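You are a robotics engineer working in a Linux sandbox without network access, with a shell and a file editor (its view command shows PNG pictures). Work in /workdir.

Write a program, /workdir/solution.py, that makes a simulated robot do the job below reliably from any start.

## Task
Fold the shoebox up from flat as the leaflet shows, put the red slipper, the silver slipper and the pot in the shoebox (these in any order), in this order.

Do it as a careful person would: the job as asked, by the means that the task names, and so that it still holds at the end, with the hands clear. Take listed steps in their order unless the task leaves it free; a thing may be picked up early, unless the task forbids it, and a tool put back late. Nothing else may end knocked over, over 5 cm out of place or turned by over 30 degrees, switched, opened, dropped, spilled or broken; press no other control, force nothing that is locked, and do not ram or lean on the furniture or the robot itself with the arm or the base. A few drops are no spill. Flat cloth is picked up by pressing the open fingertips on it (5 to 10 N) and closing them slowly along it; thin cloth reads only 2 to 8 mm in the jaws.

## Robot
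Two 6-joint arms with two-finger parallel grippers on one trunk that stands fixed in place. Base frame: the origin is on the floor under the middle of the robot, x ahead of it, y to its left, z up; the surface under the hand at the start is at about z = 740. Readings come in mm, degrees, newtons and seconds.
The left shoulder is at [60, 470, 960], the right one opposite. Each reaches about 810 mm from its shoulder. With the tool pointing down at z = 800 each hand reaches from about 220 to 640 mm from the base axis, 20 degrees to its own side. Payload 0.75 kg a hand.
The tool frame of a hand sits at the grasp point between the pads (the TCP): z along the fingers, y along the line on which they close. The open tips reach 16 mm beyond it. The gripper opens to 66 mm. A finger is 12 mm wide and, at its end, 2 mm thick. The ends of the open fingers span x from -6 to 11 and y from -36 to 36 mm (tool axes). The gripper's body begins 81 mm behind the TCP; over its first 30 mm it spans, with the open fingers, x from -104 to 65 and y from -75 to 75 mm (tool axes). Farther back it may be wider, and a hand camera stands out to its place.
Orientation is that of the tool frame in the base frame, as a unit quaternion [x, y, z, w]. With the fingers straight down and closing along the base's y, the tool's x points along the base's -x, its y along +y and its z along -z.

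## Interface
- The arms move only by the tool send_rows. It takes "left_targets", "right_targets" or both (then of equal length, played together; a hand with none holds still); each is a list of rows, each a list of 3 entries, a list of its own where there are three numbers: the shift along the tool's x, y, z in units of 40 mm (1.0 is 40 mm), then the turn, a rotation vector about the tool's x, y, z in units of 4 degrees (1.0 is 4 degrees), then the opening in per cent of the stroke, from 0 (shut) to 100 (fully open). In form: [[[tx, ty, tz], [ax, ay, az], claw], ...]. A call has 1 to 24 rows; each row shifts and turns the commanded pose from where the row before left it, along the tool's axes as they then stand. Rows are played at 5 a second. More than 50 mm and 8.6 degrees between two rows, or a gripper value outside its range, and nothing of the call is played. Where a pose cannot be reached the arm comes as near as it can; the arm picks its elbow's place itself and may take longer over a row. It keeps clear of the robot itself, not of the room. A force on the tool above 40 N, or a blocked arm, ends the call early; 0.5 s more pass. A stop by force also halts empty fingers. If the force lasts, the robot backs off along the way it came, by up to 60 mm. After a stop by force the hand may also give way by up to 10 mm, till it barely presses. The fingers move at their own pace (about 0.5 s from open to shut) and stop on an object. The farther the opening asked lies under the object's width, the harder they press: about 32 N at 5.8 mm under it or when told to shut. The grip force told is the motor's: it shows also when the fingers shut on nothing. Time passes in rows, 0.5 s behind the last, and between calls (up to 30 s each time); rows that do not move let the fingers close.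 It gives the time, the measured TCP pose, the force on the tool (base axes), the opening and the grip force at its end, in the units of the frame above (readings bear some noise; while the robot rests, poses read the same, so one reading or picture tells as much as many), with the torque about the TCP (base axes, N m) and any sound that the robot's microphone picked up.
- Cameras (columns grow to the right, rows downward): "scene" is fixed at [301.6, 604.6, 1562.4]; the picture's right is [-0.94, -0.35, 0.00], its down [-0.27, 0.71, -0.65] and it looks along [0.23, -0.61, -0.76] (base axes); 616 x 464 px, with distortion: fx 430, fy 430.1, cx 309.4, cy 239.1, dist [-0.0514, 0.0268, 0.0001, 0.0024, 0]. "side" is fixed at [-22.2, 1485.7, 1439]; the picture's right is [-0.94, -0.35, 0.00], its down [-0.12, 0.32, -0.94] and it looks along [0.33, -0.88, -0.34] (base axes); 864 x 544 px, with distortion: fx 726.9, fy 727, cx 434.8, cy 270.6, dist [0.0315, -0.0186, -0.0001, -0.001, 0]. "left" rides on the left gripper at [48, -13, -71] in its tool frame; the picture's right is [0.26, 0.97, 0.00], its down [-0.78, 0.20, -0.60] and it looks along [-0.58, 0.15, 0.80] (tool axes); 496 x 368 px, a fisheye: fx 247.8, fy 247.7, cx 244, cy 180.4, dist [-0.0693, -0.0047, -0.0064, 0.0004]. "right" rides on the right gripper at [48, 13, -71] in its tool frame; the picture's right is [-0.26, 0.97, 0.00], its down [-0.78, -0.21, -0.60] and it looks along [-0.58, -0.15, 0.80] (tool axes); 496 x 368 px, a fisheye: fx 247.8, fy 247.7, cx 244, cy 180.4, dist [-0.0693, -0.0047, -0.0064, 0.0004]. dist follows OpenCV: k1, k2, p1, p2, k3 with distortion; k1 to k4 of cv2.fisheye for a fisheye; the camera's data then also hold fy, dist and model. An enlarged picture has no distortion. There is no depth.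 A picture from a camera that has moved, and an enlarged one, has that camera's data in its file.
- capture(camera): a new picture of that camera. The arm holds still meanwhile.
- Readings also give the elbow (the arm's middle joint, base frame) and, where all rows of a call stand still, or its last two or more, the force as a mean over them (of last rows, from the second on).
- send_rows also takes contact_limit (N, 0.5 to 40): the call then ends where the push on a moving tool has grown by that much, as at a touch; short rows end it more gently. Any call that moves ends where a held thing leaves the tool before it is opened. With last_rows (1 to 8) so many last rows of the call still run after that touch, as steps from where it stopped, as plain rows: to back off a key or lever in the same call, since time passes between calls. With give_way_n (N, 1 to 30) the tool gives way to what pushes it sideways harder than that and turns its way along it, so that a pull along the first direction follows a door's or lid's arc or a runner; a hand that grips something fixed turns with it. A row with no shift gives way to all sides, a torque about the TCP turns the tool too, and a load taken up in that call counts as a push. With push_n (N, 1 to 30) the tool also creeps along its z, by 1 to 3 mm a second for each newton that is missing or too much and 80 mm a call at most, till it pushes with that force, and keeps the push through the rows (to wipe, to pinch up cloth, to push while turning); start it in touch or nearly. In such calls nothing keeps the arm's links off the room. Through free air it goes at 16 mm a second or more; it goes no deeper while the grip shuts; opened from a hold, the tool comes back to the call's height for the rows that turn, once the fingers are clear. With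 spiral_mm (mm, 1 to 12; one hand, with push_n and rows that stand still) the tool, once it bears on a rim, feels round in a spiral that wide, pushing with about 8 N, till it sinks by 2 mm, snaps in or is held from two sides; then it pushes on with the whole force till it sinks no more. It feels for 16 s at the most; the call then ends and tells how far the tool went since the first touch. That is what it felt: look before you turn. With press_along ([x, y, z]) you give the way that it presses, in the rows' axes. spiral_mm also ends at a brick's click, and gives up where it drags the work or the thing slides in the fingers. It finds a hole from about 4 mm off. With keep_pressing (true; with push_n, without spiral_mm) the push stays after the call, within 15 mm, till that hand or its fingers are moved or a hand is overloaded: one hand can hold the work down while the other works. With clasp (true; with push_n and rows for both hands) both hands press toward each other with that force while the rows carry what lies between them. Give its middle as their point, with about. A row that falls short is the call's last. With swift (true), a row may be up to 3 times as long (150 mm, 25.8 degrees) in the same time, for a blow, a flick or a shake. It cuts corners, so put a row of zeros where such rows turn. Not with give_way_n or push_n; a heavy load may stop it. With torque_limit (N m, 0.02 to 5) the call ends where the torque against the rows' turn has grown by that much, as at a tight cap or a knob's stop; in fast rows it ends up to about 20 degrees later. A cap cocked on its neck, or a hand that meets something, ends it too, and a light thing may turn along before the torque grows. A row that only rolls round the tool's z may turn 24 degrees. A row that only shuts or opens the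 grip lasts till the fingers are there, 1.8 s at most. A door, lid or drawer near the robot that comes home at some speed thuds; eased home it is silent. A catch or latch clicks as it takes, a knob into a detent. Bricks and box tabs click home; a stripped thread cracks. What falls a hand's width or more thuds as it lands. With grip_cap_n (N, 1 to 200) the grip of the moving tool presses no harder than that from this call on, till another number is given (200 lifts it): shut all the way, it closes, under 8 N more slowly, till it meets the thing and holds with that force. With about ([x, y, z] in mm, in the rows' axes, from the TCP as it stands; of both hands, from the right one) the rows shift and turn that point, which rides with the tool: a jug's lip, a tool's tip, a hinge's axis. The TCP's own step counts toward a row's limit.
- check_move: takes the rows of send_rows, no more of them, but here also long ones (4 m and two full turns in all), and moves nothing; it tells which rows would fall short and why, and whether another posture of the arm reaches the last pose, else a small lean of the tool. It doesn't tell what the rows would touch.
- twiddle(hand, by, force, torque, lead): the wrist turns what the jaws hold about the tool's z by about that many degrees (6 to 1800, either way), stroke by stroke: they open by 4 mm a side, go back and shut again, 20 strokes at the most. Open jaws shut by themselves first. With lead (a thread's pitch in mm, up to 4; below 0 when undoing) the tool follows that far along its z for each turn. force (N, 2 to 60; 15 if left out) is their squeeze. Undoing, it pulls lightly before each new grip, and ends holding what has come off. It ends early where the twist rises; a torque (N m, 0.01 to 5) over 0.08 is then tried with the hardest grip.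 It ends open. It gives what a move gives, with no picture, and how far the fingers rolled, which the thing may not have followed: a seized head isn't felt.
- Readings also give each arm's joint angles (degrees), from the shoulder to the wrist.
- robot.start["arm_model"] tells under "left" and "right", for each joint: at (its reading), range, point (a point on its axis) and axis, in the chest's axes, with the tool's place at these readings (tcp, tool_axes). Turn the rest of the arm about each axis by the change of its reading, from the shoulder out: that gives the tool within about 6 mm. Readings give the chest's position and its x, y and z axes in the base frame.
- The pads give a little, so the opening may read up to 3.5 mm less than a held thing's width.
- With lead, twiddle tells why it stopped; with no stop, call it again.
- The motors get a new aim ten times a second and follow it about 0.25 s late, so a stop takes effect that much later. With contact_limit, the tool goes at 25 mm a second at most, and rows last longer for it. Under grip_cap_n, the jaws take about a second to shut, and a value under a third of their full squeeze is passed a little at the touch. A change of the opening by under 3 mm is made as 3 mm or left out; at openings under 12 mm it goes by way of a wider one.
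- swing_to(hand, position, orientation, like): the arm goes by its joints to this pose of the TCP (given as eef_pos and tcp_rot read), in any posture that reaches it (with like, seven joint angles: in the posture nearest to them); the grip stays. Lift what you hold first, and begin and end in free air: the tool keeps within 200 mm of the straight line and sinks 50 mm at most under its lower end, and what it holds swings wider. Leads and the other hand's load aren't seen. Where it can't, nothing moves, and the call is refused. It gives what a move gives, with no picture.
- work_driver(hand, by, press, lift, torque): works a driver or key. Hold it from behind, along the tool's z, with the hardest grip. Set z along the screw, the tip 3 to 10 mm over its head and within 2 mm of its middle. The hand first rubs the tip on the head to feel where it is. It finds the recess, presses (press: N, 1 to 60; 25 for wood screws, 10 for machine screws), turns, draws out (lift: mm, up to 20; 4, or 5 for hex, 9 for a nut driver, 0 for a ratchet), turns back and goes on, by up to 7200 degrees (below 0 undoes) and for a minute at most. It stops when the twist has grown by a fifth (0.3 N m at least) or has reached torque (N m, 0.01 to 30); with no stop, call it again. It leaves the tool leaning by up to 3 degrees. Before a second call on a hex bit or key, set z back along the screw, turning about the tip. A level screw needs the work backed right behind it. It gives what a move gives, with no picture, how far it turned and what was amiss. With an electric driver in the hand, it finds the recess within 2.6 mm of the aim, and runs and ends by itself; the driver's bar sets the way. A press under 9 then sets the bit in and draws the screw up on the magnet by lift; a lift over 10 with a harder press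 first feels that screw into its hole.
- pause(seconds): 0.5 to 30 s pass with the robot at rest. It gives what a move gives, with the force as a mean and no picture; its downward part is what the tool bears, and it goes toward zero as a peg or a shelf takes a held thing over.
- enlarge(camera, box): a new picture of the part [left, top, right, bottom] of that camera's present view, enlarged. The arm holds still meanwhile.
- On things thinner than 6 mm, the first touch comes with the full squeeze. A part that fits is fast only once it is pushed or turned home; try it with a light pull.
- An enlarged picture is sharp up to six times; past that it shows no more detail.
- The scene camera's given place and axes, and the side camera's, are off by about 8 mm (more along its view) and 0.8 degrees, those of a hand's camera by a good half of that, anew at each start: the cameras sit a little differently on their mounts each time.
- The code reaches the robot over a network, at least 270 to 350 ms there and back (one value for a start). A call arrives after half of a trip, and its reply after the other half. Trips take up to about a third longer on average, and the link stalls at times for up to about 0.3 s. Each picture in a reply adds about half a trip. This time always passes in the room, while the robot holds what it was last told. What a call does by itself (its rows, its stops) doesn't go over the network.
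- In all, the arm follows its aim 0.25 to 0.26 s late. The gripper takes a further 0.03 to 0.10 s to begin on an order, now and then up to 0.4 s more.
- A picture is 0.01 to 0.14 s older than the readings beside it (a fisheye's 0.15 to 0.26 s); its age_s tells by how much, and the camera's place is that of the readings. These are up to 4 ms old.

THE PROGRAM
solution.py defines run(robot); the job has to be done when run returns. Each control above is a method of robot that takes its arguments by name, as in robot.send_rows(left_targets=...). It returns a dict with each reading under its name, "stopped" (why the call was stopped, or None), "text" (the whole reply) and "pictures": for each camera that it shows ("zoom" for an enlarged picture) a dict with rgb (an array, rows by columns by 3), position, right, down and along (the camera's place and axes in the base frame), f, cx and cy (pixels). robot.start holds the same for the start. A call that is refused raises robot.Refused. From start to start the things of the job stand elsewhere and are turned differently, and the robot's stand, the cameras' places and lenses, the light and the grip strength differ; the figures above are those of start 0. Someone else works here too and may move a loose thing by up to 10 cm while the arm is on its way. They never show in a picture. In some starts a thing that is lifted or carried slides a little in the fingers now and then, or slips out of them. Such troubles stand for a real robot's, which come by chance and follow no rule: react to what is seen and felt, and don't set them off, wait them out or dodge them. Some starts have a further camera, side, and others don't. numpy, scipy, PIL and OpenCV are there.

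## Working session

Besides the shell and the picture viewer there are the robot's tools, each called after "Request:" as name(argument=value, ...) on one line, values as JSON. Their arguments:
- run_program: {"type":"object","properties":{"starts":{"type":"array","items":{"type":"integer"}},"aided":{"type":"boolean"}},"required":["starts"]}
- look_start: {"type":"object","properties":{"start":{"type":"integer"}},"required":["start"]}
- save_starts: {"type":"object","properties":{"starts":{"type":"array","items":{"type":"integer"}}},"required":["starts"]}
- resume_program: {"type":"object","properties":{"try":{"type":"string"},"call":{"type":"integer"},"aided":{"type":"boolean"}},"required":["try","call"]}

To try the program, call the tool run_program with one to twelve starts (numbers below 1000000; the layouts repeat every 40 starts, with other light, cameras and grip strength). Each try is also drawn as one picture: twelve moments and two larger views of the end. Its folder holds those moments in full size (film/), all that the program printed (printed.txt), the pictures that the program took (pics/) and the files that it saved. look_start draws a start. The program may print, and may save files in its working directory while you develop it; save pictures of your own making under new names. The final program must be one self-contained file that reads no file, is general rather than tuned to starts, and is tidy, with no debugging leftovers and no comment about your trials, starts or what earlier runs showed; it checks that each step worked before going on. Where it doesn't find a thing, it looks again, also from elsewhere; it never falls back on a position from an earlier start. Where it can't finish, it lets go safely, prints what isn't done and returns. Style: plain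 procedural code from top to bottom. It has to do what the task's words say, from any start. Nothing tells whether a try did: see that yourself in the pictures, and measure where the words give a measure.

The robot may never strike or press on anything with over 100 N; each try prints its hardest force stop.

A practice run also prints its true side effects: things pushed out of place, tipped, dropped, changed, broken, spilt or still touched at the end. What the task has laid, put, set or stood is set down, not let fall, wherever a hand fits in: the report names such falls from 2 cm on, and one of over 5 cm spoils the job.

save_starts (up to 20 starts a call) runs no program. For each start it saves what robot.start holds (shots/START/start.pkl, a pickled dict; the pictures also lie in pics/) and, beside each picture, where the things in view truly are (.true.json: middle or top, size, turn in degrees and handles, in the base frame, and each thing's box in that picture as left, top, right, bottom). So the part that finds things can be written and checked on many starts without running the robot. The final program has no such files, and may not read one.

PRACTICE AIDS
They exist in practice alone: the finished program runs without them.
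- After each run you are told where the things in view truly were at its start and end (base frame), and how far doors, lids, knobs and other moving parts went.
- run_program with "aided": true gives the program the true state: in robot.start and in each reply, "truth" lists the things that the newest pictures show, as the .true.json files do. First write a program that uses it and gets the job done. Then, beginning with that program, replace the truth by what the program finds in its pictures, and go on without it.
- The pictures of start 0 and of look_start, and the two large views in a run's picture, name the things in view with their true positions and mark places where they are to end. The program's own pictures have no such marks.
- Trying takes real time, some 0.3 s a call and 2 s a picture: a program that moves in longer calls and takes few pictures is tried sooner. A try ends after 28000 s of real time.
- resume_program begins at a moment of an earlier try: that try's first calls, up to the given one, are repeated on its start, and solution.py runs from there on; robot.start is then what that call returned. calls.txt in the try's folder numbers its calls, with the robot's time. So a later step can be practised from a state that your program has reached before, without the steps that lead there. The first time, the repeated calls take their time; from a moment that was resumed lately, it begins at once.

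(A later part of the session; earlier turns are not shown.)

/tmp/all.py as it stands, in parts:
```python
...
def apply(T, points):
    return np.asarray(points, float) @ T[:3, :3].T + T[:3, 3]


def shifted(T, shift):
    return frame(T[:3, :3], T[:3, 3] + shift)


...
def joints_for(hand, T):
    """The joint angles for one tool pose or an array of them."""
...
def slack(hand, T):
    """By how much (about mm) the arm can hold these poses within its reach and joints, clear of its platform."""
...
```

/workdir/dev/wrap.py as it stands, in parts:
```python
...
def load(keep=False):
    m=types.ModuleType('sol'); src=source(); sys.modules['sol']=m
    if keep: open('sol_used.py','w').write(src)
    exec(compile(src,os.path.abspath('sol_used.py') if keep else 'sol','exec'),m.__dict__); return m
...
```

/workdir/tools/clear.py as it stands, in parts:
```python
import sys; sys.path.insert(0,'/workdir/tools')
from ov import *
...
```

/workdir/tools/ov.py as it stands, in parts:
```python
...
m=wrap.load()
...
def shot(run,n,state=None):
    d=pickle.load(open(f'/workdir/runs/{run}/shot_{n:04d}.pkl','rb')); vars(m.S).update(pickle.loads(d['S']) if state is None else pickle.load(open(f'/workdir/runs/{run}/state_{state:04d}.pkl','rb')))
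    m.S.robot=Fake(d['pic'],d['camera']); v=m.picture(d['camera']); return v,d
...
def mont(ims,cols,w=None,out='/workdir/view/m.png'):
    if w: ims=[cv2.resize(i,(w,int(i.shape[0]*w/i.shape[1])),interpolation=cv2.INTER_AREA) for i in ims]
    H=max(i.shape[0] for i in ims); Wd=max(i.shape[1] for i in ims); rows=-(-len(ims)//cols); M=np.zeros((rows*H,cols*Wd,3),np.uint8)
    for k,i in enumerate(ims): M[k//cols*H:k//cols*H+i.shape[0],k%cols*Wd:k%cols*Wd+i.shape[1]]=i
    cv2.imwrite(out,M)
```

```bash
cd /workdir; cat src/f_pack.py src/g_run.py; cat dev/wrap.py dev/aid.py solution.py tools/ov.py tools/sm.sh tools/lg.sh
```

```text
# ---------------------------------------------------------------- moving the things

GRIP_FORCE, GRIP_HEIGHT, HOVER = 14, 7.0, 75.0
SLIPPERS = ('red slipper', 'silver slipper')
THINGS = SLIPPERS + ('pot',)


def distance_to(thing, points):
    """How far points lie from a thing's outline."""
    axis, half = heading(thing.turn)[:2], (thing.length - thing.width) / 2
    offset = points[..., :2] - thing.centre
    return np.linalg.norm(offset - np.clip(offset @ axis, -half, half)[..., None] * axis, axis=-1) - thing.width / 2


def carry_path(start, end, lean):
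    """Tool poses at the table's level between two grips (x, y, turn), the fingers leaning along the thing."""
    return np.array([tool_pose([x, y, TABLE + GRIP_HEIGHT], -W * cos(lean) + heading(turn) * sin(lean), heading(turn + 90))
                     for x, y, turn in np.linspace(start, end, 12)])


def plan_carry(name, spot, end_turn):
    """The hand, the first and the last grip and the lean with which a thing is best brought to the spot."""
    thing, best = S.things[name], (-np.inf,)
    others = [other for other in S.things.values() if other is not thing]
    for turn in np.arange(0, 360, 20) if name == 'pot' else thing.turn + np.array([0, 180]):
        fingers = thing.centre + np.outer([-42, 42], heading(turn + 90)[:2])
        room = min([distance_to(other, fingers).min() for other in others], default=20)
        for change in [0] if end_turn is None else (end_turn - turn + 90) % 180 - 90 + np.array([0, -180, 180]):
            for lean in (0, -12, 12, -24, 24):
                grips = np.r_[thing.centre, turn], np.r_[spot, turn + change], lean
                path = carry_path(*grips)
                poses = np.array([path[0], path[-1], *(shifted(T, W * HOVER) for T in path)])
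                for hand in HANDS:
                    merit = min(slack(hand, poses).min(), 15) + min(room, 15) - 0.25 * abs(lean) - 0.01 * abs(change)
                    if merit > best[0]:
                        best = merit, hand, *grips
    return best[1:]


def hover_over(name, spot, end_turn):
    """Bring a hand over a thing and see that it is still there. Gives the hand and its path to the spot."""
    hand, start, end, lean = plan_carry(name, spot, end_turn)
    park(OTHER[hand])
    travel(hand, carry_path(start, end, lean)[0], OPEN, HOVER)
    thing = spot_things(picture(hand)).get(name)
    if thing:
        change = np.r_[thing.centre - start[:2], 0 if name == 'pot' else (thing.turn - start[2] + 90) % 180 - 90]
        if abs(change).max() < 20:
            return hand, carry_path(start + change, end, lean)
    raise Halted(f'the {name} is no longer where it was')


def carry(name, spot, end_turn, floor, height):
    """Pick a thing up, carry it at this height and set it down at the spot."""
    hand, path = hover_over(name, spot, end_turn)
    end = shifted(path[-1], W * floor)

    def holding(*waypoints, **options):
        move(hand, *waypoints, persist=0, **options)
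        if opening(hand) < 18:
            raise Halted(f'the {name} is not in the jaws')

    try:
        move(hand, way(shifted(path[0], W * 55)), way(path[0]), mm=10)
        if astray(hand) > 8:
            raise Halted(f'the fingers do not get round the {name}')
        holding(way(jaws=0), wait=2, grip_cap_n=GRIP_FORCE)
        holding(way(shifted(path[0], W * height)), mm=12)
        holding(*(way(shifted(T, W * height)) for T in path[1:]), mm=25, degrees=8)
        holding(way(shifted(end, W * 10)), mm=12)
        holding(way(end, force=-2 * W), mm=4, wait=1)
        S.things[name].centre = np.array(spot)
    except Halted:
        if S.arm[hand].jaws == 0 and opening(hand) > 18:
            with suppress(Halted):
                move(hand, way(shifted(S.arm[hand].goal, W * (end[2, 3] - S.arm[hand].goal[2, 3]))), mm=6, contact_limit=10)
        raise
    finally:
        let_go(hand, min(OPEN, opening(hand) + 12))


def work_area(steps):
    """A map of how far each point lies from where the box and the fingers will go."""
    place, points = S.place, []
    for k, step in enumerate(steps):
        stations = [place]
        if not suits(step, place):
            stations = route(place, best_place(steps[k:], place), step.rim)
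        place = stations[-1]
        points += [apply(on_table(station), step.rim) for station in stations]
        points += [apply(on_table(place), way_to.reach) for way_to in step.options]
    cells = (np.concatenate(points)[:, :2] - [MAP_X, MAP_Y]) / CELL
    area = cv2.fillConvexPoly(np.zeros(MAP_SHAPE, np.uint8), cv2.convexHull(np.int32(cells[:, ::-1].round())), 1)
    return distance_transform_edt(1 - area) * CELL


def set_aside(name, away):
    """Move a thing off the work area, if it lies there."""
    thing, points = find_thing(name), map_points()
    if away[distance_to(thing, points) < 0].min() > 25:
        return
    clear = [distance_to(other, points) - 35 for other in S.things.values() if other is not thing]
    room = np.min([away - 45, S.inside_table - 30, S.off_leaflet - 40, points[..., 0] - 230, *clear], 0) - thing.length / 2
    reach = 530 - np.linalg.norm((points - SHOULDER['left' if thing.centre[1] > 0 else 'right'])[..., :2], axis=-1)
    cost = np.linalg.norm(points[..., :2] - thing.centre, axis=-1) - 20 * np.minimum(0, np.minimum(room, reach))
    carry(name, points.reshape(-1, 3)[cost.argmin(), :2], None, 0, 48)


def in_box_frame(thing):
    return apply(np.linalg.inv(on_table(S.place)), [*thing.centre, TABLE])[:2]


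def in_box(thing):
    return (abs(in_box_frame(thing)) < [HALF_WIDTH, HALF_LENGTH]).all()


def packing_order():
    """Each thing's v in the box and its turn there: the slippers side by side, the pot in the end nearest to it."""
    side = np.sign(in_box_frame(S.things['pot'])[1])
    far, near = sorted(SLIPPERS, key=lambda name: in_box_frame(S.things[name])[1] * side)
    return (far, -52 * side, 0), (near, 13 * side, 0), ('pot', 67 * side, 90)


def put_in(name, v, turn):
    if not in_box(find_thing(name)):
        carry(name, apply(on_table(S.place), [0, v, 0])[:2], S.place[2] + turn, CARD, 70)
        if not in_box(find_thing(name)):
            raise Halted(f'the {name} has not landed in the shoebox')


# ---------------------------------------------------------------- the job

def attempt(action, *arguments, tries=5):
    """Do an action. Where it halts, let go, take the hands away and begin it anew."""
    for _ in range(tries):
        try:
            return action(*arguments)
        except Halted as halt:
            reason = str(halt)
            for hand in sorted(HANDS, key=lambda hand: S.arm[hand].force[2] < -10):
                let_go(hand, 30 * (S.arm[hand].force[2] > -10))
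            for hand in HANDS:
                park(hand)
            S.box_seen = False
    raise Stuck(reason)


def place_box(steps):
    """See to it that the box lies where the first of the steps can be done."""
    for _ in range(4):
        if not S.box_seen:
            hand = 'left' if S.place[1] > 0 else 'right'
            park(OTHER[hand])
            look_at_box(hand)
        if suits(steps[0], S.place):
            return
        drag_box(best_place(steps, S.place))
        S.box_seen = False
    raise Halted(f'the shoebox does not come within reach for {steps[0].name}')


def is_done(step):
    return all(low <= S.folds[name] <= high for name, (low, high) in step.bounds.items())


def do_step(steps):
    """Do the first of the steps while the other hand holds the box down, and look whether it has worked."""
    step = steps[0]
    place_box(steps)
    way_to = step.options[margins(step, on_table(S.place)[None]).argmax()]
    hand, holder = way_to.hand, OTHER[way_to.hand]
    if S.arm[hand].force.any():
        park(hand)
    press_on({holder: way_to.pin}, PIN_FORCE)
    look_at_box(hand)
    if step_count(S.arm[holder].goal, on_table(S.place) @ way_to.pin, 20, 10) > 1:
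        raise Halted('the shoebox has moved')
    for _ in range(2):
        if not is_done(step):
            step.act(hand, step.across)
            look_at_box(hand, step.result)
    if not is_done(step):
        raise Halted(f'{step.name} does not stay folded')


def run(robot):
    begin(robot)
    to_do = ['folding the shoebox', *(f'putting the {name} in it' for name in THINGS)]
    try:
        map_table(attempt(calibrate))
        steps = all_steps()
        for name in THINGS:
            attempt(find_thing, name)
        for name in THINGS:
            attempt(set_aside, name, work_area(steps))
        for k in range(len(steps) - 1):
            attempt(do_step, steps[k:])
        to_do.remove('folding the shoebox')
        attempt(place_box, steps[-1:])
        for name, v, turn in packing_order():
            attempt(put_in, name, v, turn, tries=8)
            to_do.remove(f'putting the {name} in it')
    except Stuck as trouble:
        print(f'Not done: {", ".join(to_do)} ({trouble}).')
    for hand in HANDS:
        park(hand)
import sys,os,pickle,types,glob,time,inspect,traceback,copy
import numpy as np
np.set_printoptions(precision=1,suppress=True,linewidth=250)
def source(): return ''.join(open(f).read() for f in sorted(glob.glob('/workdir/src/[a-z]_*.py')))
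def load(keep=False):
    m=types.ModuleType('sol'); src=source(); sys.modules['sol']=m
    if keep: open('sol_used.py','w').write(src)
    exec(compile(src,os.path.abspath('sol_used.py') if keep else 'sol','exec'),m.__dict__); return m
LOG=None
def log(*a): print(*a,file=LOG,flush=True)
def short(t): return ''.join(w[0] for w in t['name'][8:].split()).upper()
ORDER=('FW','BW','LFE','LBE','RFE','RBE','LOW','LWT','LIW','ROW','RWT','RIW')
def true_place(T):
    b=T['shoebox']; a0=np.radians((b['yaw']+180)%180-90); H={short(t):t for t in T.values() if 'pivot' in t}
    M={'FW':(-76,0),'BW':(76,0),'LOW':(0,105.7),'ROW':(0,-105.7)}
    p=np.array([(0,0)]+[M[k] for k in M if k in H],float); q=np.array([b['centre'][:2]]+[H[k]['pivot'][:2] for k in M if k in H],float)
    pc,qc=p.mean(0),q.mean(0); a=np.angle((((q-qc)@[1,1j])*np.conj((p-pc)@[1,1j])).sum()+8000*np.exp(1j*a0)); c=qc@[1,1j]-np.exp(1j*a)*(pc@[1,1j])
    return np.array([c.real,c.imag,np.degrees(a)])
class Spy:
    def __init__(s,robot,m,n=0):
        s.r=robot; s.m=m; s.n=n; s.start=robot.start; s.Refused=robot.Refused; s.T={}; s.last=''; s.place=None; s.t=0; s.shots=[]; s.eat(robot.start)
    def eat(s,r):
        T={t['name']:t for t in r.get('truth',[])}; s.T.update(T); s.t=r.get('time',s.t)
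        if 'shoebox' in T: s.place=true_place(T)
    def folds(s): return {short(t):t['now'] for t in s.T.values() if 'now' in t}
    def state(s):
        if s.place is None: return ''
        F=s.folds(); return f"[{s.place[0]:.0f} {s.place[1]:.0f} {s.place[2]:.1f}] "+' '.join(f"{k}={F[k]:.0f}" for k in ORDER if k in F and abs(F[k])>.6)
    def __getattr__(s,name):
        def f(**k):
            fr=[x for x in traceback.extract_stack() if x.filename.endswith('sol_used.py')]
            who=[x for x in fr if x.name not in ('play','move_both','move','swing','picture','travel','park','<listcomp>','holding','rise')]
            tag=f'{who[-1].name}:{who[-1].lineno}' if who else ''
            try: r=getattr(s.r,name)(**k)
            except s.Refused as e: s.n+=1; log(f'#{s.n} {tag} {name} REFUSED',str(e)[:200]); raise
            s.n+=1; s.eat(r); S=s.m.S; out=''
            if name=='capture':
                s.shots.append(dict(n=s.n,tag=tag,camera=k['camera'],T=copy.deepcopy(s.T),place=s.place,folds=s.folds(),S=snap(S),pic=r['pictures'][k['camera']]))
                pickle.dump(s.shots.pop(),open(f'shot_{s.n:04d}.pkl','wb'))
            if 'time' in r:
                old=S.reply; S.reply=r
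                for h in ('left','right'):
                    if h+'_targets' in k:
                        e=s.m.here(h)[:3,3]-S.arm[h].goal[:3,3]; out+=f" {h[0].upper()}{e.round(0)} F{np.array(r[h+'_force']).round(0)} o{r[h+'_opening']:.1f}/{r[h+'_finger_force']:.0f}"
                S.reply=old
            far=[l for l in r.get('text','').split('\n') if 'out of reach' in l or 'falls short' in l or 'fell short' in l]
            st=s.state(); new=' '.join(x for x in st.replace(' ','_',2).split() if x not in s.last.replace(' ','_',2).split()); s.last=st
            log(f"#{s.n} {s.t:.0f}s {tag} {name[:4] if name!='send_rows' else ''}{out}".replace('. ',' ').replace('.]',']'),new,('STOP '+r['stopped'][:100]) if r.get('stopped') else '',r.get('heard') or '',*far)
            return r
        return f
def snap(S): return pickle.dumps({k:v for k,v in vars(S).items() if k not in ('robot','reply','steps')}|{'reply':{k:v for k,v in S.reply.items() if k not in('pictures','truth','text')}})
def setup(robot,resume=None,stages=()):
    global LOG; LOG=open('log.txt','w'); m=load(True); spy=Spy(robot,m,resume[1] if resume else 0)
    if resume:
        vars(m.S).update(pickle.load(open(f'/workdir/runs/{resume[0]}/state_{resume[1]:04d}.pkl','rb'))); m.S.robot=spy
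    def stage(name):
        g=getattr(m,name)
        def f(*a,**k):
            open(f'state_{spy.n:04d}.pkl','wb').write(snap(m.S)); log(f'> {name} {a[0][0].name if name=="do_step" else a[0] if name in ("carry","drag_box","put_in","set_aside") else ""} @{spy.n} {spy.state()}')
            try: r=g(*a,**k)
            except m.Halted as e: log(f'< {name} @{spy.n} HALTED {str(e)[:100]}',spy.state()); raise
            log(f'< {name} @{spy.n} ->',r if isinstance(r,(bool,np.bool_,float,int,str,type(None))) else '',f'est {m.S.place}' if hasattr(m.S,'place') else '',spy.state()); open(f'state_{spy.n:04d}.pkl','wb').write(snap(m.S)); return r
        setattr(m,name,f)
    for n in stages: stage(n)
    m.print=lambda *a:(log('PRINT',*a),print(*a))
    return m,spy
NAMES={'FW':'front','BW':'back','LFE':'left front ear','LBE':'left back ear','RFE':'right front ear','RBE':'right back ear','LOW':'left outer','LWT':'left top','LIW':'left inner','ROW':'right outer','RWT':'right top','RIW':'right inner'}
def gauge(m,spy):
    m.S.G=m.on_table(m.S.place)@np.linalg.inv(m.on_table(spy.place))
def in_my_frame(m,place):
    T=m.S.G@m.on_table(place); return np.array([T[0,3],T[1,3],np.degrees(np.arctan2(T[1,0],T[0,0]))])
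def true_thing(m,spy,name):
    t=spy.T[name]; p=in_my_frame(m,[*t['centre'][:2],t['yaw']+90]); return types.SimpleNamespace(centre=p[:2],turn=p[2],length=t['size'][1],width=t['size'][0])
import wrap, numpy as np
from wrap import log
def truthy(m,spy,box=True,things=True,pics=False):
    S=m.S; mt,lb=m.map_table,m.look_at_box
    def map_table(v): mt(v); wrap.gauge(m,spy)
    def sync():
        S.place=wrap.in_my_frame(m,spy.place); S.folds.update({wrap.NAMES[k]:v for k,v in spy.folds().items()}); S.box_seen=True
    def look(hand,*a,**k):
        if pics: m.picture_of_box(hand)
        m.picture('scene')
        sync()
    def find(name,*a,**k):
        m.picture('scene')
        if pics and name in spy.T: m.look_down(wrap.true_thing(m,spy,name).centre)
        if name not in spy.T: m.look_down(np.array([500,-300.]))
        S.things[name]=wrap.true_thing(m,spy,name); return S.things[name]
    def spot(view):
        return {n:wrap.true_thing(m,spy,n) for n in m.THINGS if n in spy.T}
    m.map_table=map_table; m.sync=sync
    if box: m.look_at_box=look
    if things: m.find_thing=find; m.spot_things=spot
import sys; sys.path.insert(0,'/workdir/dev')
import wrap, aid
def run(robot):
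    m,spy=wrap.setup(robot,stages=('calibrate','set_aside','drag_box','do_step','put_in'))
    aid.truthy(m,spy,pics=True)
    m.run(spy)
import sys; sys.path.insert(0,'/workdir/dev')
import wrap,pickle,numpy as np,cv2,types
m=wrap.load()
class Fake:
    Refused=Exception
    def __init__(s,pic,cam): s.pic=pic; s.cam=cam
    def capture(s,camera): return {'pictures':{camera:s.pic}}
def shot(run,n,state=None):
    d=pickle.load(open(f'/workdir/runs/{run}/shot_{n:04d}.pkl','rb')); vars(m.S).update(pickle.loads(d['S']) if state is None else pickle.load(open(f'/workdir/runs/{run}/state_{state:04d}.pkl','rb')))
    m.S.robot=Fake(d['pic'],d['camera']); v=m.picture(d['camera']); return v,d
def draw(v,place,folds,im=None,k=2,col=(0,255,0),pose=None):
    if im is None: im=cv2.resize(v.lens['rgb'][...,::-1].copy(),None,fx=k,fy=k,interpolation=cv2.INTER_CUBIC)
    pose=v.pose if pose is None else pose
    for name,T in m.faces(pose[:3,3],place,folds).items():
        o=m.PANELS[name].outline
        for a,b in zip(o,np.roll(o,-1,0)):
            p=m.pixels(v,m.apply(T,np.linspace(a,b,14)),pose); p=p[p[:,0]>-900]
            if len(p)>1: cv2.polylines(im,[np.round(((p+.5)*k-.5)*16).astype(np.int32)],False,col,1,cv2.LINE_AA,4)
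    return im
def dot(im,v,P,k=2,col=(0,0,255),r=3):
    for p in m.pixels(v,np.atleast_2d(np.array(P,float))): cv2.circle(im,tuple(np.round((p+.5)*k-.5).astype(int)),r,col,1,cv2.LINE_AA)
def mont(ims,cols,w=None,out='/workdir/view/m.png'):
    if w: ims=[cv2.resize(i,(w,int(i.shape[0]*w/i.shape[1])),interpolation=cv2.INTER_AREA) for i in ims]
    H=max(i.shape[0] for i in ims); Wd=max(i.shape[1] for i in ims); rows=-(-len(ims)//cols); M=np.zeros((rows*H,cols*Wd,3),np.uint8)
    for k,i in enumerate(ims): M[k//cols*H:k//cols*H+i.shape[0],k%cols*Wd:k%cols*Wd+i.shape[1]]=i
    cv2.imwrite(out,M)
#!/bin/bash
# summary of stages
for d in /workdir/runs/$1_start*; do echo "== $(basename $d) $(grep '^#' $d/log.txt | tail -1 | cut -d' ' -f1,2)"; grep -E 'HALTED|STOP|click|PRINT|thud|REFUSED|out of reach' $d/log.txt | grep -v 'held thing' | sed -E 's/ +/ /g; s/; the commanded.*//; s/stopped in //' | cut -c1-${2:-170}; grep '^<' $d/log.txt | tail -1 | sed -E 's/.*est//; s/ +/ /g' | cut -c1-170; done
#!/bin/bash
# lg.sh run from-pattern [lines]
sed -n "/$2/,\$p" /workdir/runs/$1/log.txt | grep -v -E 'swin +$|capt +$' | sed -E 's/ +/ /g; s/\[ /[/g; s/-0( |\])/0\1/g' | grep -v -E "${4:-zzzz}" | cut -c1-140 | head -${3:-80}
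```

```bash
cd /workdir; tools/lg.sh 043_start2 '^> set_aside' 75; ls runs/043_start2 | head -20; ls runs/043_start2/film
```

```text
> set_aside red slipper @54 [344 32 12.0] 
#57 85s look_down:746 swin [344_32_12.1] 
#61 91s carry:1153 L[-1 0 -1] F[1 -1 4] o66.0/0 
#62 94s carry:1156 L[-1 0 -2] F[-2 1 3] o48.8/13 
#63 96s carry:1157 L[-1 0 0] F[0 0 1] o25.8/0 STOP stopped in row 4 (left hand): the held thing left the tool; the commanded pose is now the
#64 99s carry:1165 L[-1 0 -2] F[2 -2 4] o0.0/26 
#65 100s let_go:340 L[-1 1 -2] F[2 -2 6] o11.4/0 
#66 103s let_go:341 L[-1 1 -2] F[-2 0 -5] o11.2/0 
< set_aside @66 HALTED stopped in row 4 (left hand): the held thing left the tool; the commanded pose is now the measured o [344 32 12.1] 
#67 109s let_go:340 L[0 0 0] F[2 0 -4] o12.4/0 
#68 110s let_go:340 R[0 -1 0] F[6 2 1] o66.0/0 
#69 112s attempt:1232 swin [344_32_12.0] 
> set_aside red slipper @69 [344 32 12.0] 
#71 119s look_down:746 L[1 1 2] F[0 -1 -3] o12.6/0 
< set_aside @73 -> None est [349. 27.8 11.8] [344 32 12.0] 
> set_aside silver slipper @73 [344 32 12.0] 
#76 125s look_down:746 swin [344_32_12.1] 
#80 131s carry:1153 R[-1 0 0] F[2 0 3] o66.0/0 
#81 133s carry:1156 R[-2 0 -1] F[2 0 9] o44.2/12 
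#82 135s carry:1157 R[-1 1 -1] F[0 0 -8] o44.2/12 
#83 138s carry:1158 R[-1 0 -1] F[8 4 -4] o44.2/12 
#84 140s carry:1159 R[-1 0 0] F[1 1 4] o44.2/12 
#85 142s carry:1160 R[-2 -1 -1] F[1 0 9] o44.2/12 
#86 144s let_go:340 R[-2 -1 -1] F[-3 -2 6] o56.2/0 
#87 146s let_go:341 R[-1 0 0] F[0 0 -6] o56.2/0 
< set_aside @87 -> None est [349. 27.8 11.8] [344 32 12.1] 
> set_aside pot @87 [344 32 12.1] 
#89 149s look_down:746 R[0 -1 0] F[0 0 0] o66.0/0 
#90 151s look_down:746 swin [344_32_12.0] 
< set_aside @91 -> None est [349. 27.8 11.8] [344 32 12.0] 
> do_step the back wall @91 [344 32 12.0] 
#93 156s picture_of_box:733 swin [344_32_12.1] 
#96 159s press_on:835 R[1 -1 0] F[4 2 -2] o2.4/0 
#98 164s press_on:837 R[0 1 1] F[2 1 4] o2.4/0 
#99 167s press_on:838 R[0 0 -1] F[3 3 19] o2.4/0 
#102 174s loosen_edge:857 L[1 -2 -1] F[0 1 0] o16.4/0 
#104 179s meet_edge:846 L[0 -3 2] F[4 -2 7] o16.8/0 
#105 182s meet_edge:847 L[-3 -6 9] F[12 -7 4] o16.8/0 
#106 185s loosen_edge:860 L[-7 -7 7] F[10 -9 6] o17.0/0 
#107 187s loosen_edge:861 L[-1 -2 3] F[-10 9 6] o17.2/0 
#108 189s meet_edge:846 L[1 0 2] F[-6 6 4] o17.2/0 
#109 192s meet_edge:847 L[-6 -7 8] F[11 -9 4] o17.2/0 
#110 194s raise_panel:876 L[-8 -8 8] F[-4 3 11] o17.4/0 
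#111 199s raise_panel:887 L[30 5 26] F[9 -9 -3] o17.6/0 
#112 202s raise_panel:887 L[-3 0 -3] F[2 -2 2] o17.6/0 
#113 205s fold_wall:904 L[-2 1 -1] F[-9 9 1] o17.6/0 
#114 206s picture_of_box:733 L[0 0 -2] F[-2 1 -4] o17.6/0 
#115 212s picture_of_box:733 L[2 0 3] F[0 0 -5] o18.0/0 
#119 222s loosen_edge:857 L[0 1 0] F[3 -3 -2] o18.6/0 [344_32_12.0] 
#121 226s meet_edge:846 L[0 -1 4] F[4 -2 10] o18.8/0 
#122 229s meet_edge:847 L[-5 -7 10] F[11 -6 5] o18.8/0 
#123 233s loosen_edge:860 L[-7 -8 9] F[9 -8 7] o19.0/0 
#124 235s loosen_edge:861 L[-1 -3 5] F[-8 6 6] o19.0/0 
#125 237s meet_edge:846 L[1 -2 3] F[-8 5 4] o19.2/0 
#126 240s meet_edge:847 L[-7 -7 10] F[7 -4 5] o19.2/0 
#127 242s raise_panel:876 L[-8 -8 10] F[-2 2 14] o19.2/0 
#128 248s raise_panel:887 L[30 5 27] F[10 -9 -3] o19.2/0 
#129 250s raise_panel:887 L[-2 1 -3] F[2 -3 2] o19.2/0 
#130 253s fold_wall:904 L[-1 1 -1] F[-8 9 1] o19.4/0 
#131 255s picture_of_box:733 L[0 1 -1] F[-2 1 -4] o19.6/0 
#132 261s picture_of_box:733 L[2 1 5] F[2 0 -3] o19.8/0 
< do_step @135 HALTED the back wall does not stay folded [344 32 12.0] 
#136 271s let_go:340 L[1 1 1] F[2 -3 -2] o20.2/0 
#137 273s let_go:340 R[0 0 0] F[-3 -5 6] o2.4/0 
#138 275s let_go:341 R[-1 0 -1] F[0 0 -4] o2.4/0 [343_32_12.2] 
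> do_step the back wall @140 [343 32 12.2] 
#141 286s picture_of_box:733 L[-1 2 1] F[5 -3 1] o20.8/0 
#146 294s press_on:837 R[0 0 1] F[1 1 2] o2.4/0 
#147 296s press_on:838 R[0 -1 -1] F[1 1 17] o2.4/0 
#150 303s loosen_edge:857 L[1 -3 -1] F[-4 2 -1] o21.4/0 
#152 307s meet_edge:846 L[0 -1 6] F[-1 1 12] o21.6/0 
#153 310s meet_edge:847 L[-4 -8 12] F[12 -9 6] o21.6/0 
#154 313s loosen_edge:860 L[-6 -8 12] F[9 -9 8] o21.8/0 
#155 315s loosen_edge:861 L[-1 -5 8] F[-8 5 10] o21.8/0 
#156 317s meet_edge:846 L[0 -4 6] F[-9 6 5] o21.8/0 
calls.txt
film
film.png
log.txt
pics
printed.txt
shot_0003.pkl
shot_0005.pkl
shot_0008.pkl
shot_0011.pkl
shot_0013.pkl
shot_0015.pkl
shot_0017.pkl
shot_0019.pkl
shot_0021.pkl
shot_0023.pkl
shot_0025.pkl
shot_0028.pkl
shot_0030.pkl
shot_0032.pkl
00_0s.png
01_46s.png
02_88s.png
03_138s.png
04_189s.png
05_280s.png
06_413s.png
07_473s.png
08_529s.png
09_611s.png
10_673s.png
11_725s.png
```

```bash
cd /workdir; cat > /tmp/v.py <<'E'
import sys; sys.path.insert(0,'/workdir/tools')
from ov import *
import glob
ims=[]
for f in sorted(glob.glob('/workdir/runs/043_start2/shot_*.pkl')):
    n=int(f[-8:-4])
    if 55<=n<=101:
        d=pickle.load(open(f,'rb')); t=d['T'].get('red slipper'); print(n,d['tag'],d['camera'],t and (np.array(t['centre']),t['yaw']))
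        if d['camera']=='left' or n in(70,74): 
            im=d['pic']['rgb'][...,::-1].copy(); cv2.putText(im,str(n),(5,20),0,.7,(0,255,0),2); ims.append(im)
mont(ims,3,500)
E
python3 /tmp/v.py; sed -n 60,70p runs/043_start2/calls.txt | cut -c1-300
```

```text
55 set_aside:1188 scene (array([330., 326., 758.]), -38.0)
58 look_down:747 left (array([330., 326., 758.]), -38.0)
60 hover_over:1134 left (array([330., 326., 758.]), -38.0)
70 set_aside:1188 scene (array([324., 385., 972.]), -90.0)
73 look_down:747 left (array([351., 399., 903.]), -91.0)
74 set_aside:1188 scene (array([351., 399., 903.]), -91.0)
77 look_down:747 right (array([324., 385., 972.]), -90.0)
79 hover_over:1134 right (array([324., 385., 972.]), -90.0)
88 set_aside:1188 scene (array([324., 385., 971.]), -90.0)
91 look_down:747 right (array([324., 385., 971.]), -90.0)
94 picture_of_box:734 left (array([301., 193., 929.]), -4.0)
95 place_box:1243 scene (array([301., 192., 929.]), -4.0)
100 picture_of_box:734 left (array([302., 191., 929.]), -4.0)
101 do_step:1264 scene (array([302., 191., 929.]), -4.0)
60 88.0 s capture
61 90.7 s send_rows
62 93.5 s send_rows
63 95.7 s send_rows
64 98.8 s send_rows
65 100.5 s send_rows
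66 102.8 s send_rows
67 109.1 s send_rows
68 110.5 s send_rows
69 112.4 s swing_to
70 112.8 s capture
```

View /workdir/view/m.png

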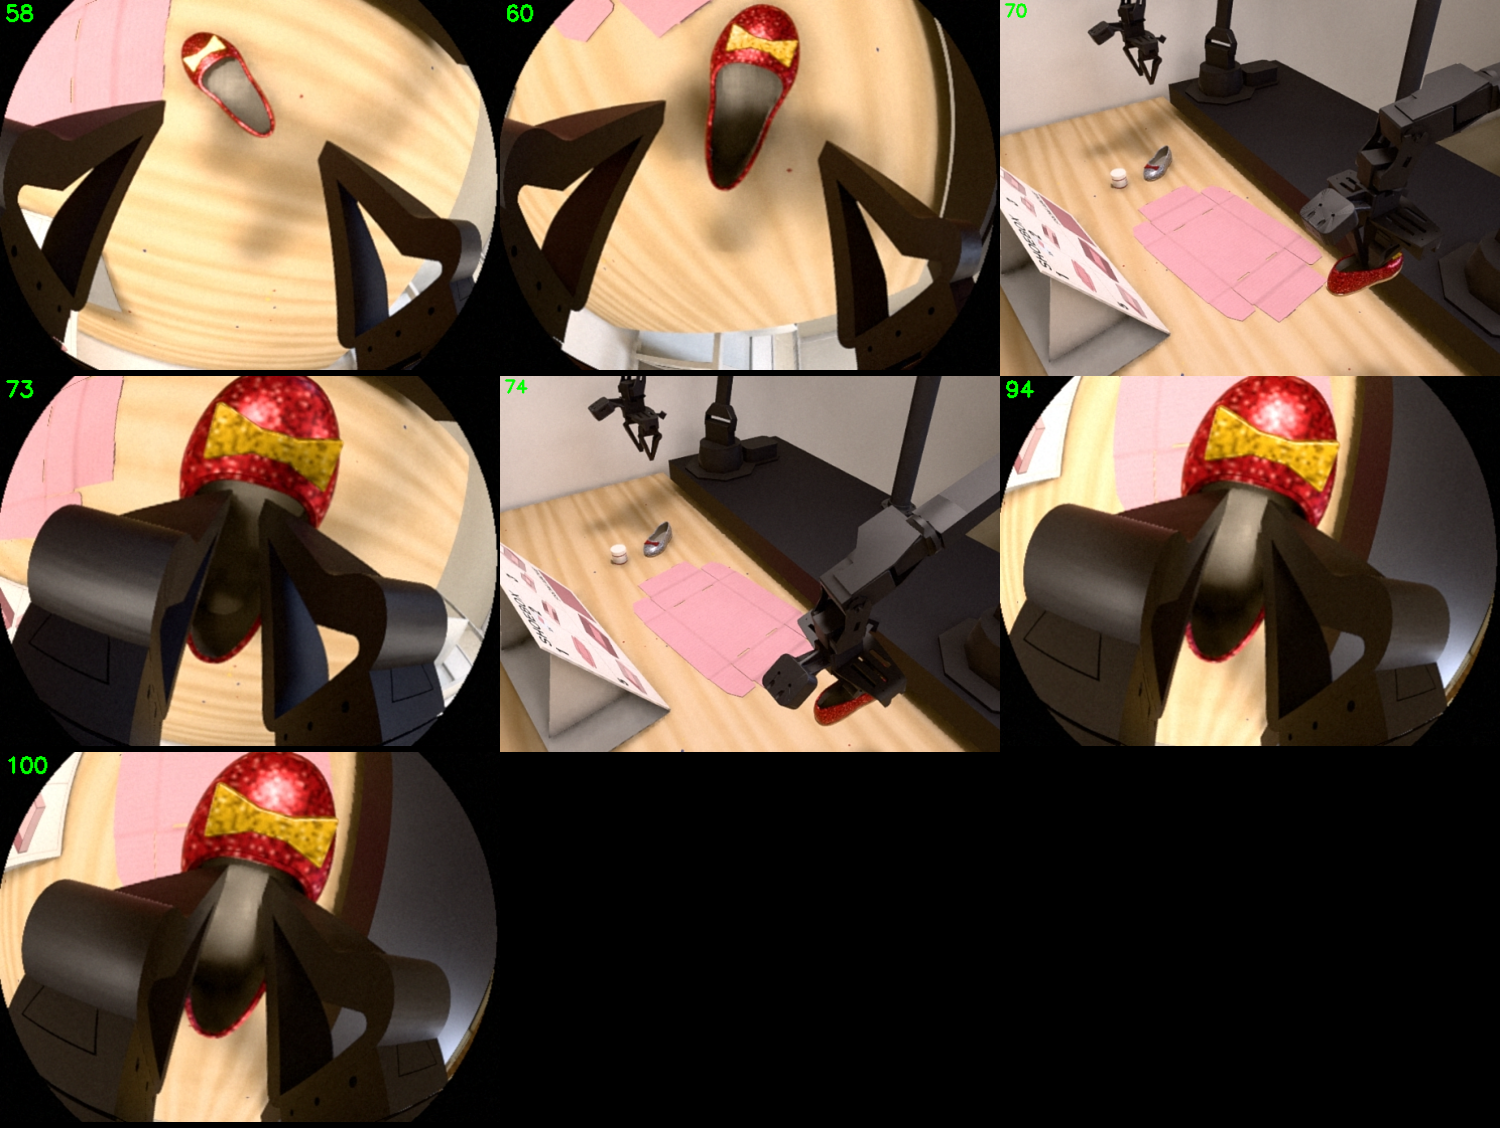

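```bash
cd /workdir; grep -n -E '^[<>]' runs/043_start13/log.txt | sed -E 's/ +/ /g' | cut -c1-130 | head -60; grep -n -m3 -B6 -A1 'out of reach' runs/043_start13/log.txt | sed -E 's/ +/ /g' | cut -c1-330 | head -24
```

```text
3:> calibrate @2 [333 -46 34.0] 
45:< calibrate @43 -> est [335.5 -48.9 34. ] [333 -46 34.0] 
57:> set_aside red slipper @54 [333 -46 34.0] 
72:< set_aside @68 -> None est [335.5 -48.9 34. ] [333 -46 34.0] 
73:> set_aside silver slipper @68 [333 -46 34.0] 
88:< set_aside @82 -> None est [335.5 -48.9 34. ] [333 -46 34.0] 
89:> set_aside pot @82 [333 -46 34.0] 
94:< set_aside @86 -> None est [335.5 -48.9 34. ] [333 -46 34.0] 
95:> do_step the back wall @86 [333 -46 34.0] 
96:> drag_box [370. -50. -20.] @86 [333 -46 34.0] 
105:< drag_box @94 -> None est [370. -50. -20.] [370 -52 -15.0] LWT=1 RWT=1
135:< do_step @123 -> None est [370.3 -55.3 -16.2] [368 -53 -16.1] BW=88 LBE=-35 RBE=-35 RWT=1
136:> do_step the front wall @123 [368 -53 -16.1] BW=88 LBE=-35 RBE=-35 RWT=1
157:< do_step @143 HALTED stopped in row 17 (right hand): the force on the tool passed its limit at 40 N (the readings are fro [37
165:> do_step the front wall @150 [371 -53 -17.0] FW=18 BW=88 LBE=-35 RBE=-35 RWT=1
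189:< do_step @173 -> None est [374.5 -54.9 -17.1] [372 -52 -17.0] FW=89 BW=88 LFE=-35 LBE=-35 RFE=-35 RBE=-35 RWT=1
190:> do_step the left front ear @173 [372 -52 -17.0] FW=89 BW=88 LFE=-35 LBE=-35 RFE=-35 RBE=-35 RWT=1
209:< do_step @191 -> None est [374.7 -54.5 -17. ] [372 -52 -17.0] FW=90 BW=88 LFE=80 LBE=-34 RFE=-35 RBE=-35 RWT=1
210:> do_step the left back ear @191 [372 -52 -17.0] FW=90 BW=88 LFE=80 LBE=-34 RFE=-35 RBE=-35 RWT=1
211:> drag_box [360. -10. 10.] @191 [372 -52 -17.0] FW=90 BW=88 LFE=80 LBE=-34 RFE=-35 RBE=-35 RWT=1
222:< drag_box @201 -> None est [360. -10. 10.] [365 -7 6.8] FW=89 BW=88 LFE=80 LBE=-34 RFE=-35 RBE=-35 RWT=1
247:< do_step @225 -> None est [367.4 -9.3 6.5] [365 -7 6.6] FW=89 BW=89 LFE=80 LBE=80 RFE=-34 RBE=-34 RWT=1
248:> do_step the right front ear @225 [365 -7 6.6] FW=89 BW=89 LFE=80 LBE=80 RFE=-34 RBE=-34 RWT=1
271:< do_step @247 -> None est [365.8 -9.3 6.4] [363 -7 6.4] FW=90 BW=89 LFE=80 LBE=80 RFE=81 RBE=-34 RWT=1
272:> do_step the right back ear @247 [363 -7 6.4] FW=90 BW=89 LFE=80 LBE=80 RFE=81 RBE=-34 RWT=1
286:< do_step @260 -> None est [365.8 -8.5 6.6] [363 -6 6.7] FW=90 BW=90 LFE=80 LBE=80 RFE=81 RBE=79 RWT=1
287:> do_step the right end wall @260 [363 -6 6.7] FW=90 BW=90 LFE=80 LBE=80 RFE=81 RBE=79 RWT=1
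317:< do_step @289 -> None est [365.8 -7.5 6.6] [363 -5 6.7] FW=87 BW=87 LFE=80 LBE=80 RFE=90 RBE=90 ROW=90 RWT=88 RIW=92
318:> do_step the left end wall @289 [363 -5 6.7] FW=87 BW=87 LFE=80 LBE=80 RFE=90 RBE=90 ROW=90 RWT=88 RIW=92
359:< do_step @329 -> None est [367. -6.5 6.8] [364 -4 6.8] FW=89 BW=89 LFE=90 LBE=90 RFE=90 RBE=90 LOW=90 LWT=88 LIW=91 ROW=90 RW
360:> put_in red slipper @329 [364 -4 6.8] FW=89 BW=89 LFE=90 LBE=90 RFE=90 RBE=90 LOW=90 LWT=88 LIW=91 ROW=90 RWT=88 RIW=92
380:< put_in @348 -> None est [367. -6.5 6.8] [364 1 7.1] FW=89 BW=89 LFE=90 LBE=90 RFE=90 RBE=90 LOW=90 LWT=88 LIW=91 ROW=90 RWT=
381:> put_in silver slipper @348 [364 1 7.1] FW=89 BW=89 LFE=90 LBE=90 RFE=90 RBE=90 LOW=90 LWT=88 LIW=91 ROW=90 RWT=88 RIW=92
393:< put_in @359 HALTED the silver slipper is not in the jaws [364 1 7.1] FW=89 BW=89 LFE=90 LBE=90 RFE=90 RBE=90 LOW=90 LWT=88 L
397:> put_in silver slipper @362 [364 1 7.1] FW=89 BW=89 LFE=90 LBE=90 RFE=90 RBE=90 LOW=90 LWT=88 LIW=91 ROW=90 RWT=88 RIW=92
407:< put_in @371 HALTED out of reach [364 1 7.1] FW=89 BW=89 LFE=90 LBE=90 RFE=90 RBE=90 LOW=90 LWT=88 LIW=91 ROW=90 RWT=88 RIW=9
411:> put_in silver slipper @374 [364 1 7.1] FW=89 BW=89 LFE=90 LBE=90 RFE=90 RBE=90 LOW=90 LWT=88 LIW=91 ROW=90 RWT=88 RIW=92
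420:< put_in @382 HALTED out of reach [364 1 7.1] FW=89 BW=89 LFE=90 LBE=90 RFE=90 RBE=90 LOW=90 LWT=88 LIW=91 ROW=90 RWT=88 RIW=9
424:> put_in silver slipper @385 [364 1 7.1] FW=89 BW=89 LFE=90 LBE=90 RFE=90 RBE=90 LOW=90 LWT=88 LIW=91 ROW=90 RWT=88 RIW=92
433:< put_in @393 HALTED out of reach [364 1 7.1] FW=89 BW=89 LFE=90 LBE=90 RFE=90 RBE=90 LOW=90 LWT=88 LIW=91 ROW=90 RWT=88 RIW=9
437:> put_in silver slipper @396 [364 1 7.1] FW=89 BW=89 LFE=90 LBE=90 RFE=90 RBE=90 LOW=90 LWT=88 LIW=91 ROW=90 RWT=88 RIW=92
446:< put_in @404 HALTED out of reach [364 1 7.1] FW=89 BW=89 LFE=90 LBE=90 RFE=90 RBE=90 LOW=90 LWT=88 LIW=91 ROW=90 RWT=88 RIW=9
450:> put_in silver slipper @407 [364 1 7.1] FW=89 BW=89 LFE=90 LBE=90 RFE=90 RBE=90 LOW=90 LWT=88 LIW=91 ROW=90 RWT=88 RIW=92
459:< put_in @415 HALTED out of reach [364 1 7.1] FW=89 BW=89 LFE=90 LBE=90 RFE=90 RBE=90 LOW=90 LWT=88 LIW=91 ROW=90 RWT=88 RIW=9
463:> put_in silver slipper @418 [364 1 7.1] FW=89 BW=89 LFE=90 LBE=90 RFE=90 RBE=90 LOW=90 LWT=88 LIW=91 ROW=90 RWT=88 RIW=92
472:< put_in @426 HALTED out of reach [364 1 7.1] FW=89 BW=89 LFE=90 LBE=90 RFE=90 RBE=90 LOW=90 LWT=88 LIW=91 ROW=90 RWT=88 RIW=9
476:> put_in silver slipper @429 [364 1 7.1] FW=89 BW=89 LFE=90 LBE=90 RFE=90 RBE=90 LOW=90 LWT=88 LIW=91 ROW=90 RWT=88 RIW=92
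485:< put_in @437 HALTED out of reach [364 1 7.1] FW=89 BW=89 LFE=90 LBE=90 RFE=90 RBE=90 LOW=90 LWT=88 LIW=91 ROW=90 RWT=88 RIW=9
398-#363 672s put_in:1214 capt 
399-#364 674s look_down:746 R[0 1 2] F[ 2 -0 -4] o65.9/0 
400-#365 675s look_down:746 swin 
401-#366 675s look_down:747 capt 
402-#367 678s hover_over:1133 swin 
403-#368 678s hover_over:1134 capt 
404:#369 681s carry:1153 R[-2 -1 4] F[2 1 4] o65.9/0 right hand out of reach, approached as far as the arm can: row 8 (row 8: the arm would meet the robot's body; short by 5.0 mm and 0.0 degrees)
405-#370 683s let_go:340 R[-1 -0 -0] F[ 3 -0 2] o65.9/0 
406-#371 685s let_go:341 R[-2 -1 -4] F[ 0 -0 -5] o65.9/0 
407:< put_in @371 HALTED out of reach [364 1 7.1] FW=89 BW=89 LFE=90 LBE=90 RFE=90 RBE=90 LOW=90 LWT=88 LIW=91 ROW=90 RWT=88 RIW=92
408-#372 687s let_go:340 L[-1 1 1] F[ 2 -1 -1] o65.9/0 
--
411-> put_in silver slipper @374 [364 1 7.1] FW=89 BW=89 LFE=90 LBE=90 RFE=90 RBE=90 LOW=90 LWT=88 LIW=91 ROW=90 RWT=88 RIW=92
412-#375 691s put_in:1214 capt 
413-#376 692s look_down:746 swin 
414-#377 692s look_down:747 capt 
415-#378 695s hover_over:1133 swin 
416-#379 695s hover_over:1134 capt 
417:#380 698s carry:1153 R[-1 -0 4] F[ 2 -1 3] o65.9/0 right hand out of reach, approached as far as the arm can: row 8 (row 8: the arm would meet the robot's body; short by 6.0 mm and 0.0 degrees)
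418-#381 700s let_go:340 R[-0 -0 -0] F[ 1 -1 4] o65.9/0 
```

```bash
cd /workdir; for s in 13 8; do grep -B9 -A3 -m1 -E 'STOP.*(force|40)' runs/043_start$s/log.txt | grep -v -E 'swin +$|capt +$' | sed -E 's/ +/ /g' | cut -c1-260; echo; done
```

```text
#134 221s loosen_edge:857 L[-1 -1 0] F[-8 8 -2] o61.9/0 
#136 225s meet_edge:846 L[-3 2 2] F[ 1 -2 2] o61.9/0 
#137 228s meet_edge:847 L[ 1 1 -2] F[-12 13 7] o63.8/5 [369_-53_-16.4] 
#138 230s loosen_edge:860 L[ 2 1 -2] F[-11 10 7] o63.1/2 FW=3 
#139 232s loosen_edge:861 L[-0 -0 -1] F[ 5 -9 -5] o65.9/0 FW=1 
#140 233s meet_edge:846 L[-0 -0 -0] F[ 4 -9 -4] o65.9/0 
#141 236s meet_edge:847 L[ 1 1 -1] F[-11 14 8] o65.9/0 
#142 237s raise_panel:876 L[ 2 1 -1] F[-2 -1 -3] o65.9/0 
#143 242s raise_panel:887 L[-67 18 23] F[ 2 -2 2] o57.8/0 [372_-53_-16.9] FW=23 STOP stopped in row 17 (right hand): the force on the tool passed its limit at 40 N (the readings are fro 
< do_step @143 HALTED stopped in row 17 (right hand): the force on the tool passed its limit at 40 N (the readings are fro [372 -53 -16.9] FW=23 BW=88 LBE=-35 RBE=-35 RWT=1
#144 243s let_go:340 R[ 1 -2 -1] F[ 7 4 18] o3.8/0 FW=18 
#145 244s let_go:340 L[-0 0 -0] F[ 0 -0 2] o57.8/0 

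#148 259s loosen_edge:857 L[-0 -1 0] F[0 1 2] o62.0/0 [399_-42_-15.8] 
#150 263s meet_edge:846 L[0 1 1] F[ 2 -1 3] o62.0/0 
#151 265s meet_edge:847 L[ 1 1 -0] F[-13 11 8] o63.2/4 
#152 268s loosen_edge:860 L[ 1 1 -1] F[-11 12 7] o62.7/2 [400_-42_-15.8] FW=3 
#153 270s loosen_edge:861 L[ 1 -1 0] F[ 6 -11 -3] o65.7/0 [400_-42_-15.9] FW=1 
#154 271s meet_edge:846 L[ 1 0 -0] F[ 5 -9 -5] o65.7/0 
#155 274s meet_edge:847 L[ 1 2 -0] F[-12 14 7] o66.0/0 [400_-42_-16.0] 
#156 275s raise_panel:876 L[ 2 2 -0] F[-1 -6 -2] o66.0/1 [400_-42_-15.9] 
#157 279s raise_panel:887 L[-66 19 22] F[ 1 -2 2] o58.0/1 [402_-43_-16.6] FW=39 STOP stopped in row 17 (right hand): the force on the tool passed its limit at 40 N (the readings are fro 
< do_step @157 HALTED stopped in row 17 (right hand): the force on the tool passed its limit at 40 N (the readings are fro [402 -43 -16.6] FW=39 BW=88 LBE=-35 RBE=-35 LWT=1
#158 281s let_go:340 R[ 0 -1 -1] F[ 3 1 17] o3.2/0 [402_-43_-16.8] FW=17 
#159 282s let_go:340 L[-1 -0 -1] F[ 1 -2 1] o57.9/0 
```

```bash
cd /workdir; tools/lg.sh 043_start13 'put_in silver slipper @348' 14; cat > /tmp/v.py <<'E'
import sys; sys.path.insert(0,'/workdir/tools')
from ov import *
v,d=shot('043_start13',368)
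S=m.S
print(S.things, d['T']['silver slipper'])
T=S.arm['right'].goal; T=m.shifted(T,m.W*(740+7+16-T[2,3])); print(T.round(2), m.slack('right',T), np.degrees(m.joints_for('right',T)))
print(m.apply(T,m.HAND_HULL))
ims=[v.lens['rgb'][...,::-1]]
for n in (350,354,363): 
    try: ims.append(pickle.load(open(f'/workdir/runs/043_start13/shot_{n:04d}.pkl','rb'))['pic']['rgb'][...,::-1])
    except Exception as e: print(e)
mont(ims,3,500)
E
python3 /tmp/v.py; cat tools/clear.py | head -30
```

```text
> put_in silver slipper @348 [364 1 7.1] FW=89 BW=89 LFE=90 LBE=90 RFE=90 RBE=90 LOW=90 LWT=88 LIW=91 ROW=90 RWT=88 RIW=92
#350 650s look_down:745 swin [364_1_7.0] 
#351 652s look_down:746 R[-2 -2 1] F[3 1 0] o65.5/0 
#353 653s look_down:747 capt [364_1_7.1] 
#356 659s carry:1153 R[0 1 -1] F[2 0 3] o65.5/0 
#357 663s carry:1156 R[-1 1 -2] F[0 0 2] o0.0/9 
#358 664s let_go:340 R[-2 1 -2] F[0 0 1] o12.0/0 
#359 667s let_go:341 R[0 -2 -1] F[-1 0 -6] o12.0/0 
< put_in @359 HALTED the silver slipper is not in the jaws [364 1 7.1] FW=89 BW=89 LFE=90 LBE=90 RFE=90 RBE=90 LOW=90 LWT=88 LIW=91 ROW=90 R
#360 668s let_go:340 L[-1 1 0] F[4 -1 -1] o65.9/0 
#361 670s let_go:340 R[1 -2 0] F[0 1 -6] o30.0/0 
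> put_in silver slipper @362 [364 1 7.1] FW=89 BW=89 LFE=90 LBE=90 RFE=90 RBE=90 LOW=90 LWT=88 LIW=91 ROW=90 RWT=88 RIW=92
#364 674s look_down:746 R[0 1 2] F[2 0 -4] o65.9/0 
#369 681s carry:1153 R[-2 -1 4] F[2 1 4] o65.9/0 right hand out of reach, approached as far as the arm can: row 8 (row 8: the arm would meet
{'red slipper': namespace(centre=array([358.6,  50.5]), turn=np.float64(-172.04222019696758), length=127.0, width=54.0), 'silver slipper': namespace(centre=array([ 243.3, -374.4]), turn=np.float64(98.95777980303245), length=127.0, width=54.0), 'pot': namespace(centre=array([ 486.3, -343.6]), turn=np.float64(15.957779803032441), length=37.0, width=37.0)} {'name': 'silver slipper', 'centre': [241.0, -372.0, 758.0], 'size': [54.0, 127.0, 36.0], 'yaw': 9.0, 'tilt': 0, 'foot_top_z': [740.0, 777.0]}
[[   0.1   -1.    -0.   243.8]
 [  -1.    -0.2    0.2 -377.7]
 [  -0.2    0.    -1.   763. ]
 [   0.     0.     0.     1. ]] -5.663040828855344 [  15.1    9.8  153.3   38.1   19.6 -120.2]
[[ 172.3 -406.   842.2]
 [ 320.5 -382.7  842.2]
 [ 231.3 -458.7  812.9]
 [ 280.7 -450.9  812.9]
 [ 208.9 -297.3  863.9]
 [ 252.3 -290.4  863.9]
 [ 205.7 -380.3  747.3]
 [ 280.8 -368.5  747.3]
 [ 250.3 -418.7  958.4]]
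[Errno 2] No such file or directory: '/workdir/runs/043_start13/shot_0350.pkl'
[Errno 2] No such file or directory: '/workdir/runs/043_start13/shot_0354.pkl'
import sys; sys.path.insert(0,'/workdir/tools')
from ov import *
from scipy.spatial import cKDTree
def bx(x,y,z,n=6): return np.stack(np.meshgrid(*[np.linspace(a,b,max(2,int(abs(b-a)/n)+1)) for a,b in (x,y,z)]),-1).reshape(-1,3)
def cloud(hand,o):
    s=m.SIDE[hand]; P={'rail':bx((-27,27),(-75,75),(-72,-102)),'housing':np.r_[bx((-104,-55),(-22,22),(-81,-130)),bx((-55,-30),(-15,15),(-115,-135))],'cam':bx((25,66),(-13*s-14,-13*s+14),(-58,-92)),'body':bx((-34,34),(-34,34),(-102,-235))}
    F=[]
    for d in np.arange(0,90,5):
        x0,x1=np.interp(d,[0,67,90],[-6,-27,-27]),np.interp(d,[0,67],[11,20]); t=np.interp(d,[0,67],[2.5,22])
        for k in (1,-1): F.append(bx((x0,x1),(k*o/2,k*(o/2+t)),(16-d,16-d)))
    P['finger']=np.concatenate(F); return P
def gap(h,path,pin):
    A=cloud(m.OTHER[h],3); trees={k:cKDTree(m.apply(pin,v)) for k,v in A.items()}; best=(1e9,)
    for i,(T,o) in enumerate(path):
        for k,v in cloud(h,o).items():
            w=m.apply(T,v)
            for k2,t in trees.items():
                d=t.query(w,distance_upper_bound=80)[0].min()
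                if d<best[0]: best=(round(d),i,k,k2)
    return best
if __name__=='__main__':
    h='left'; U,V,W=np.eye(3)
    for ac in (1,-1):
        st=m.wall_step(ac); o=st.options[0]
        print('wall',ac,gap(h,[(m.edge_pose(h,U*ac,140,0),66)]+[(m.wall_pose(h,U*ac,a,26),26) for a in range(30,171,20)],o.pin))
        st=m.ear_step(h,ac); print('ear',ac,gap(h,[(m.ear_pose(h,ac,a),0) for a in range(0,161,10)],st.options[0].pin))
    pin=m.end_step(h).options[0].pin
    print('roll',gap(h,[m.roll_pose(h,*t) for t in m.ROLL],pin))
    print('drag',gap(h,[(m.pin_pose(h,0,50,17),3)],pin))
    for name,p in (('wallpin',m.wall_step(-1).options[0].pin),('pin',pin)):
```

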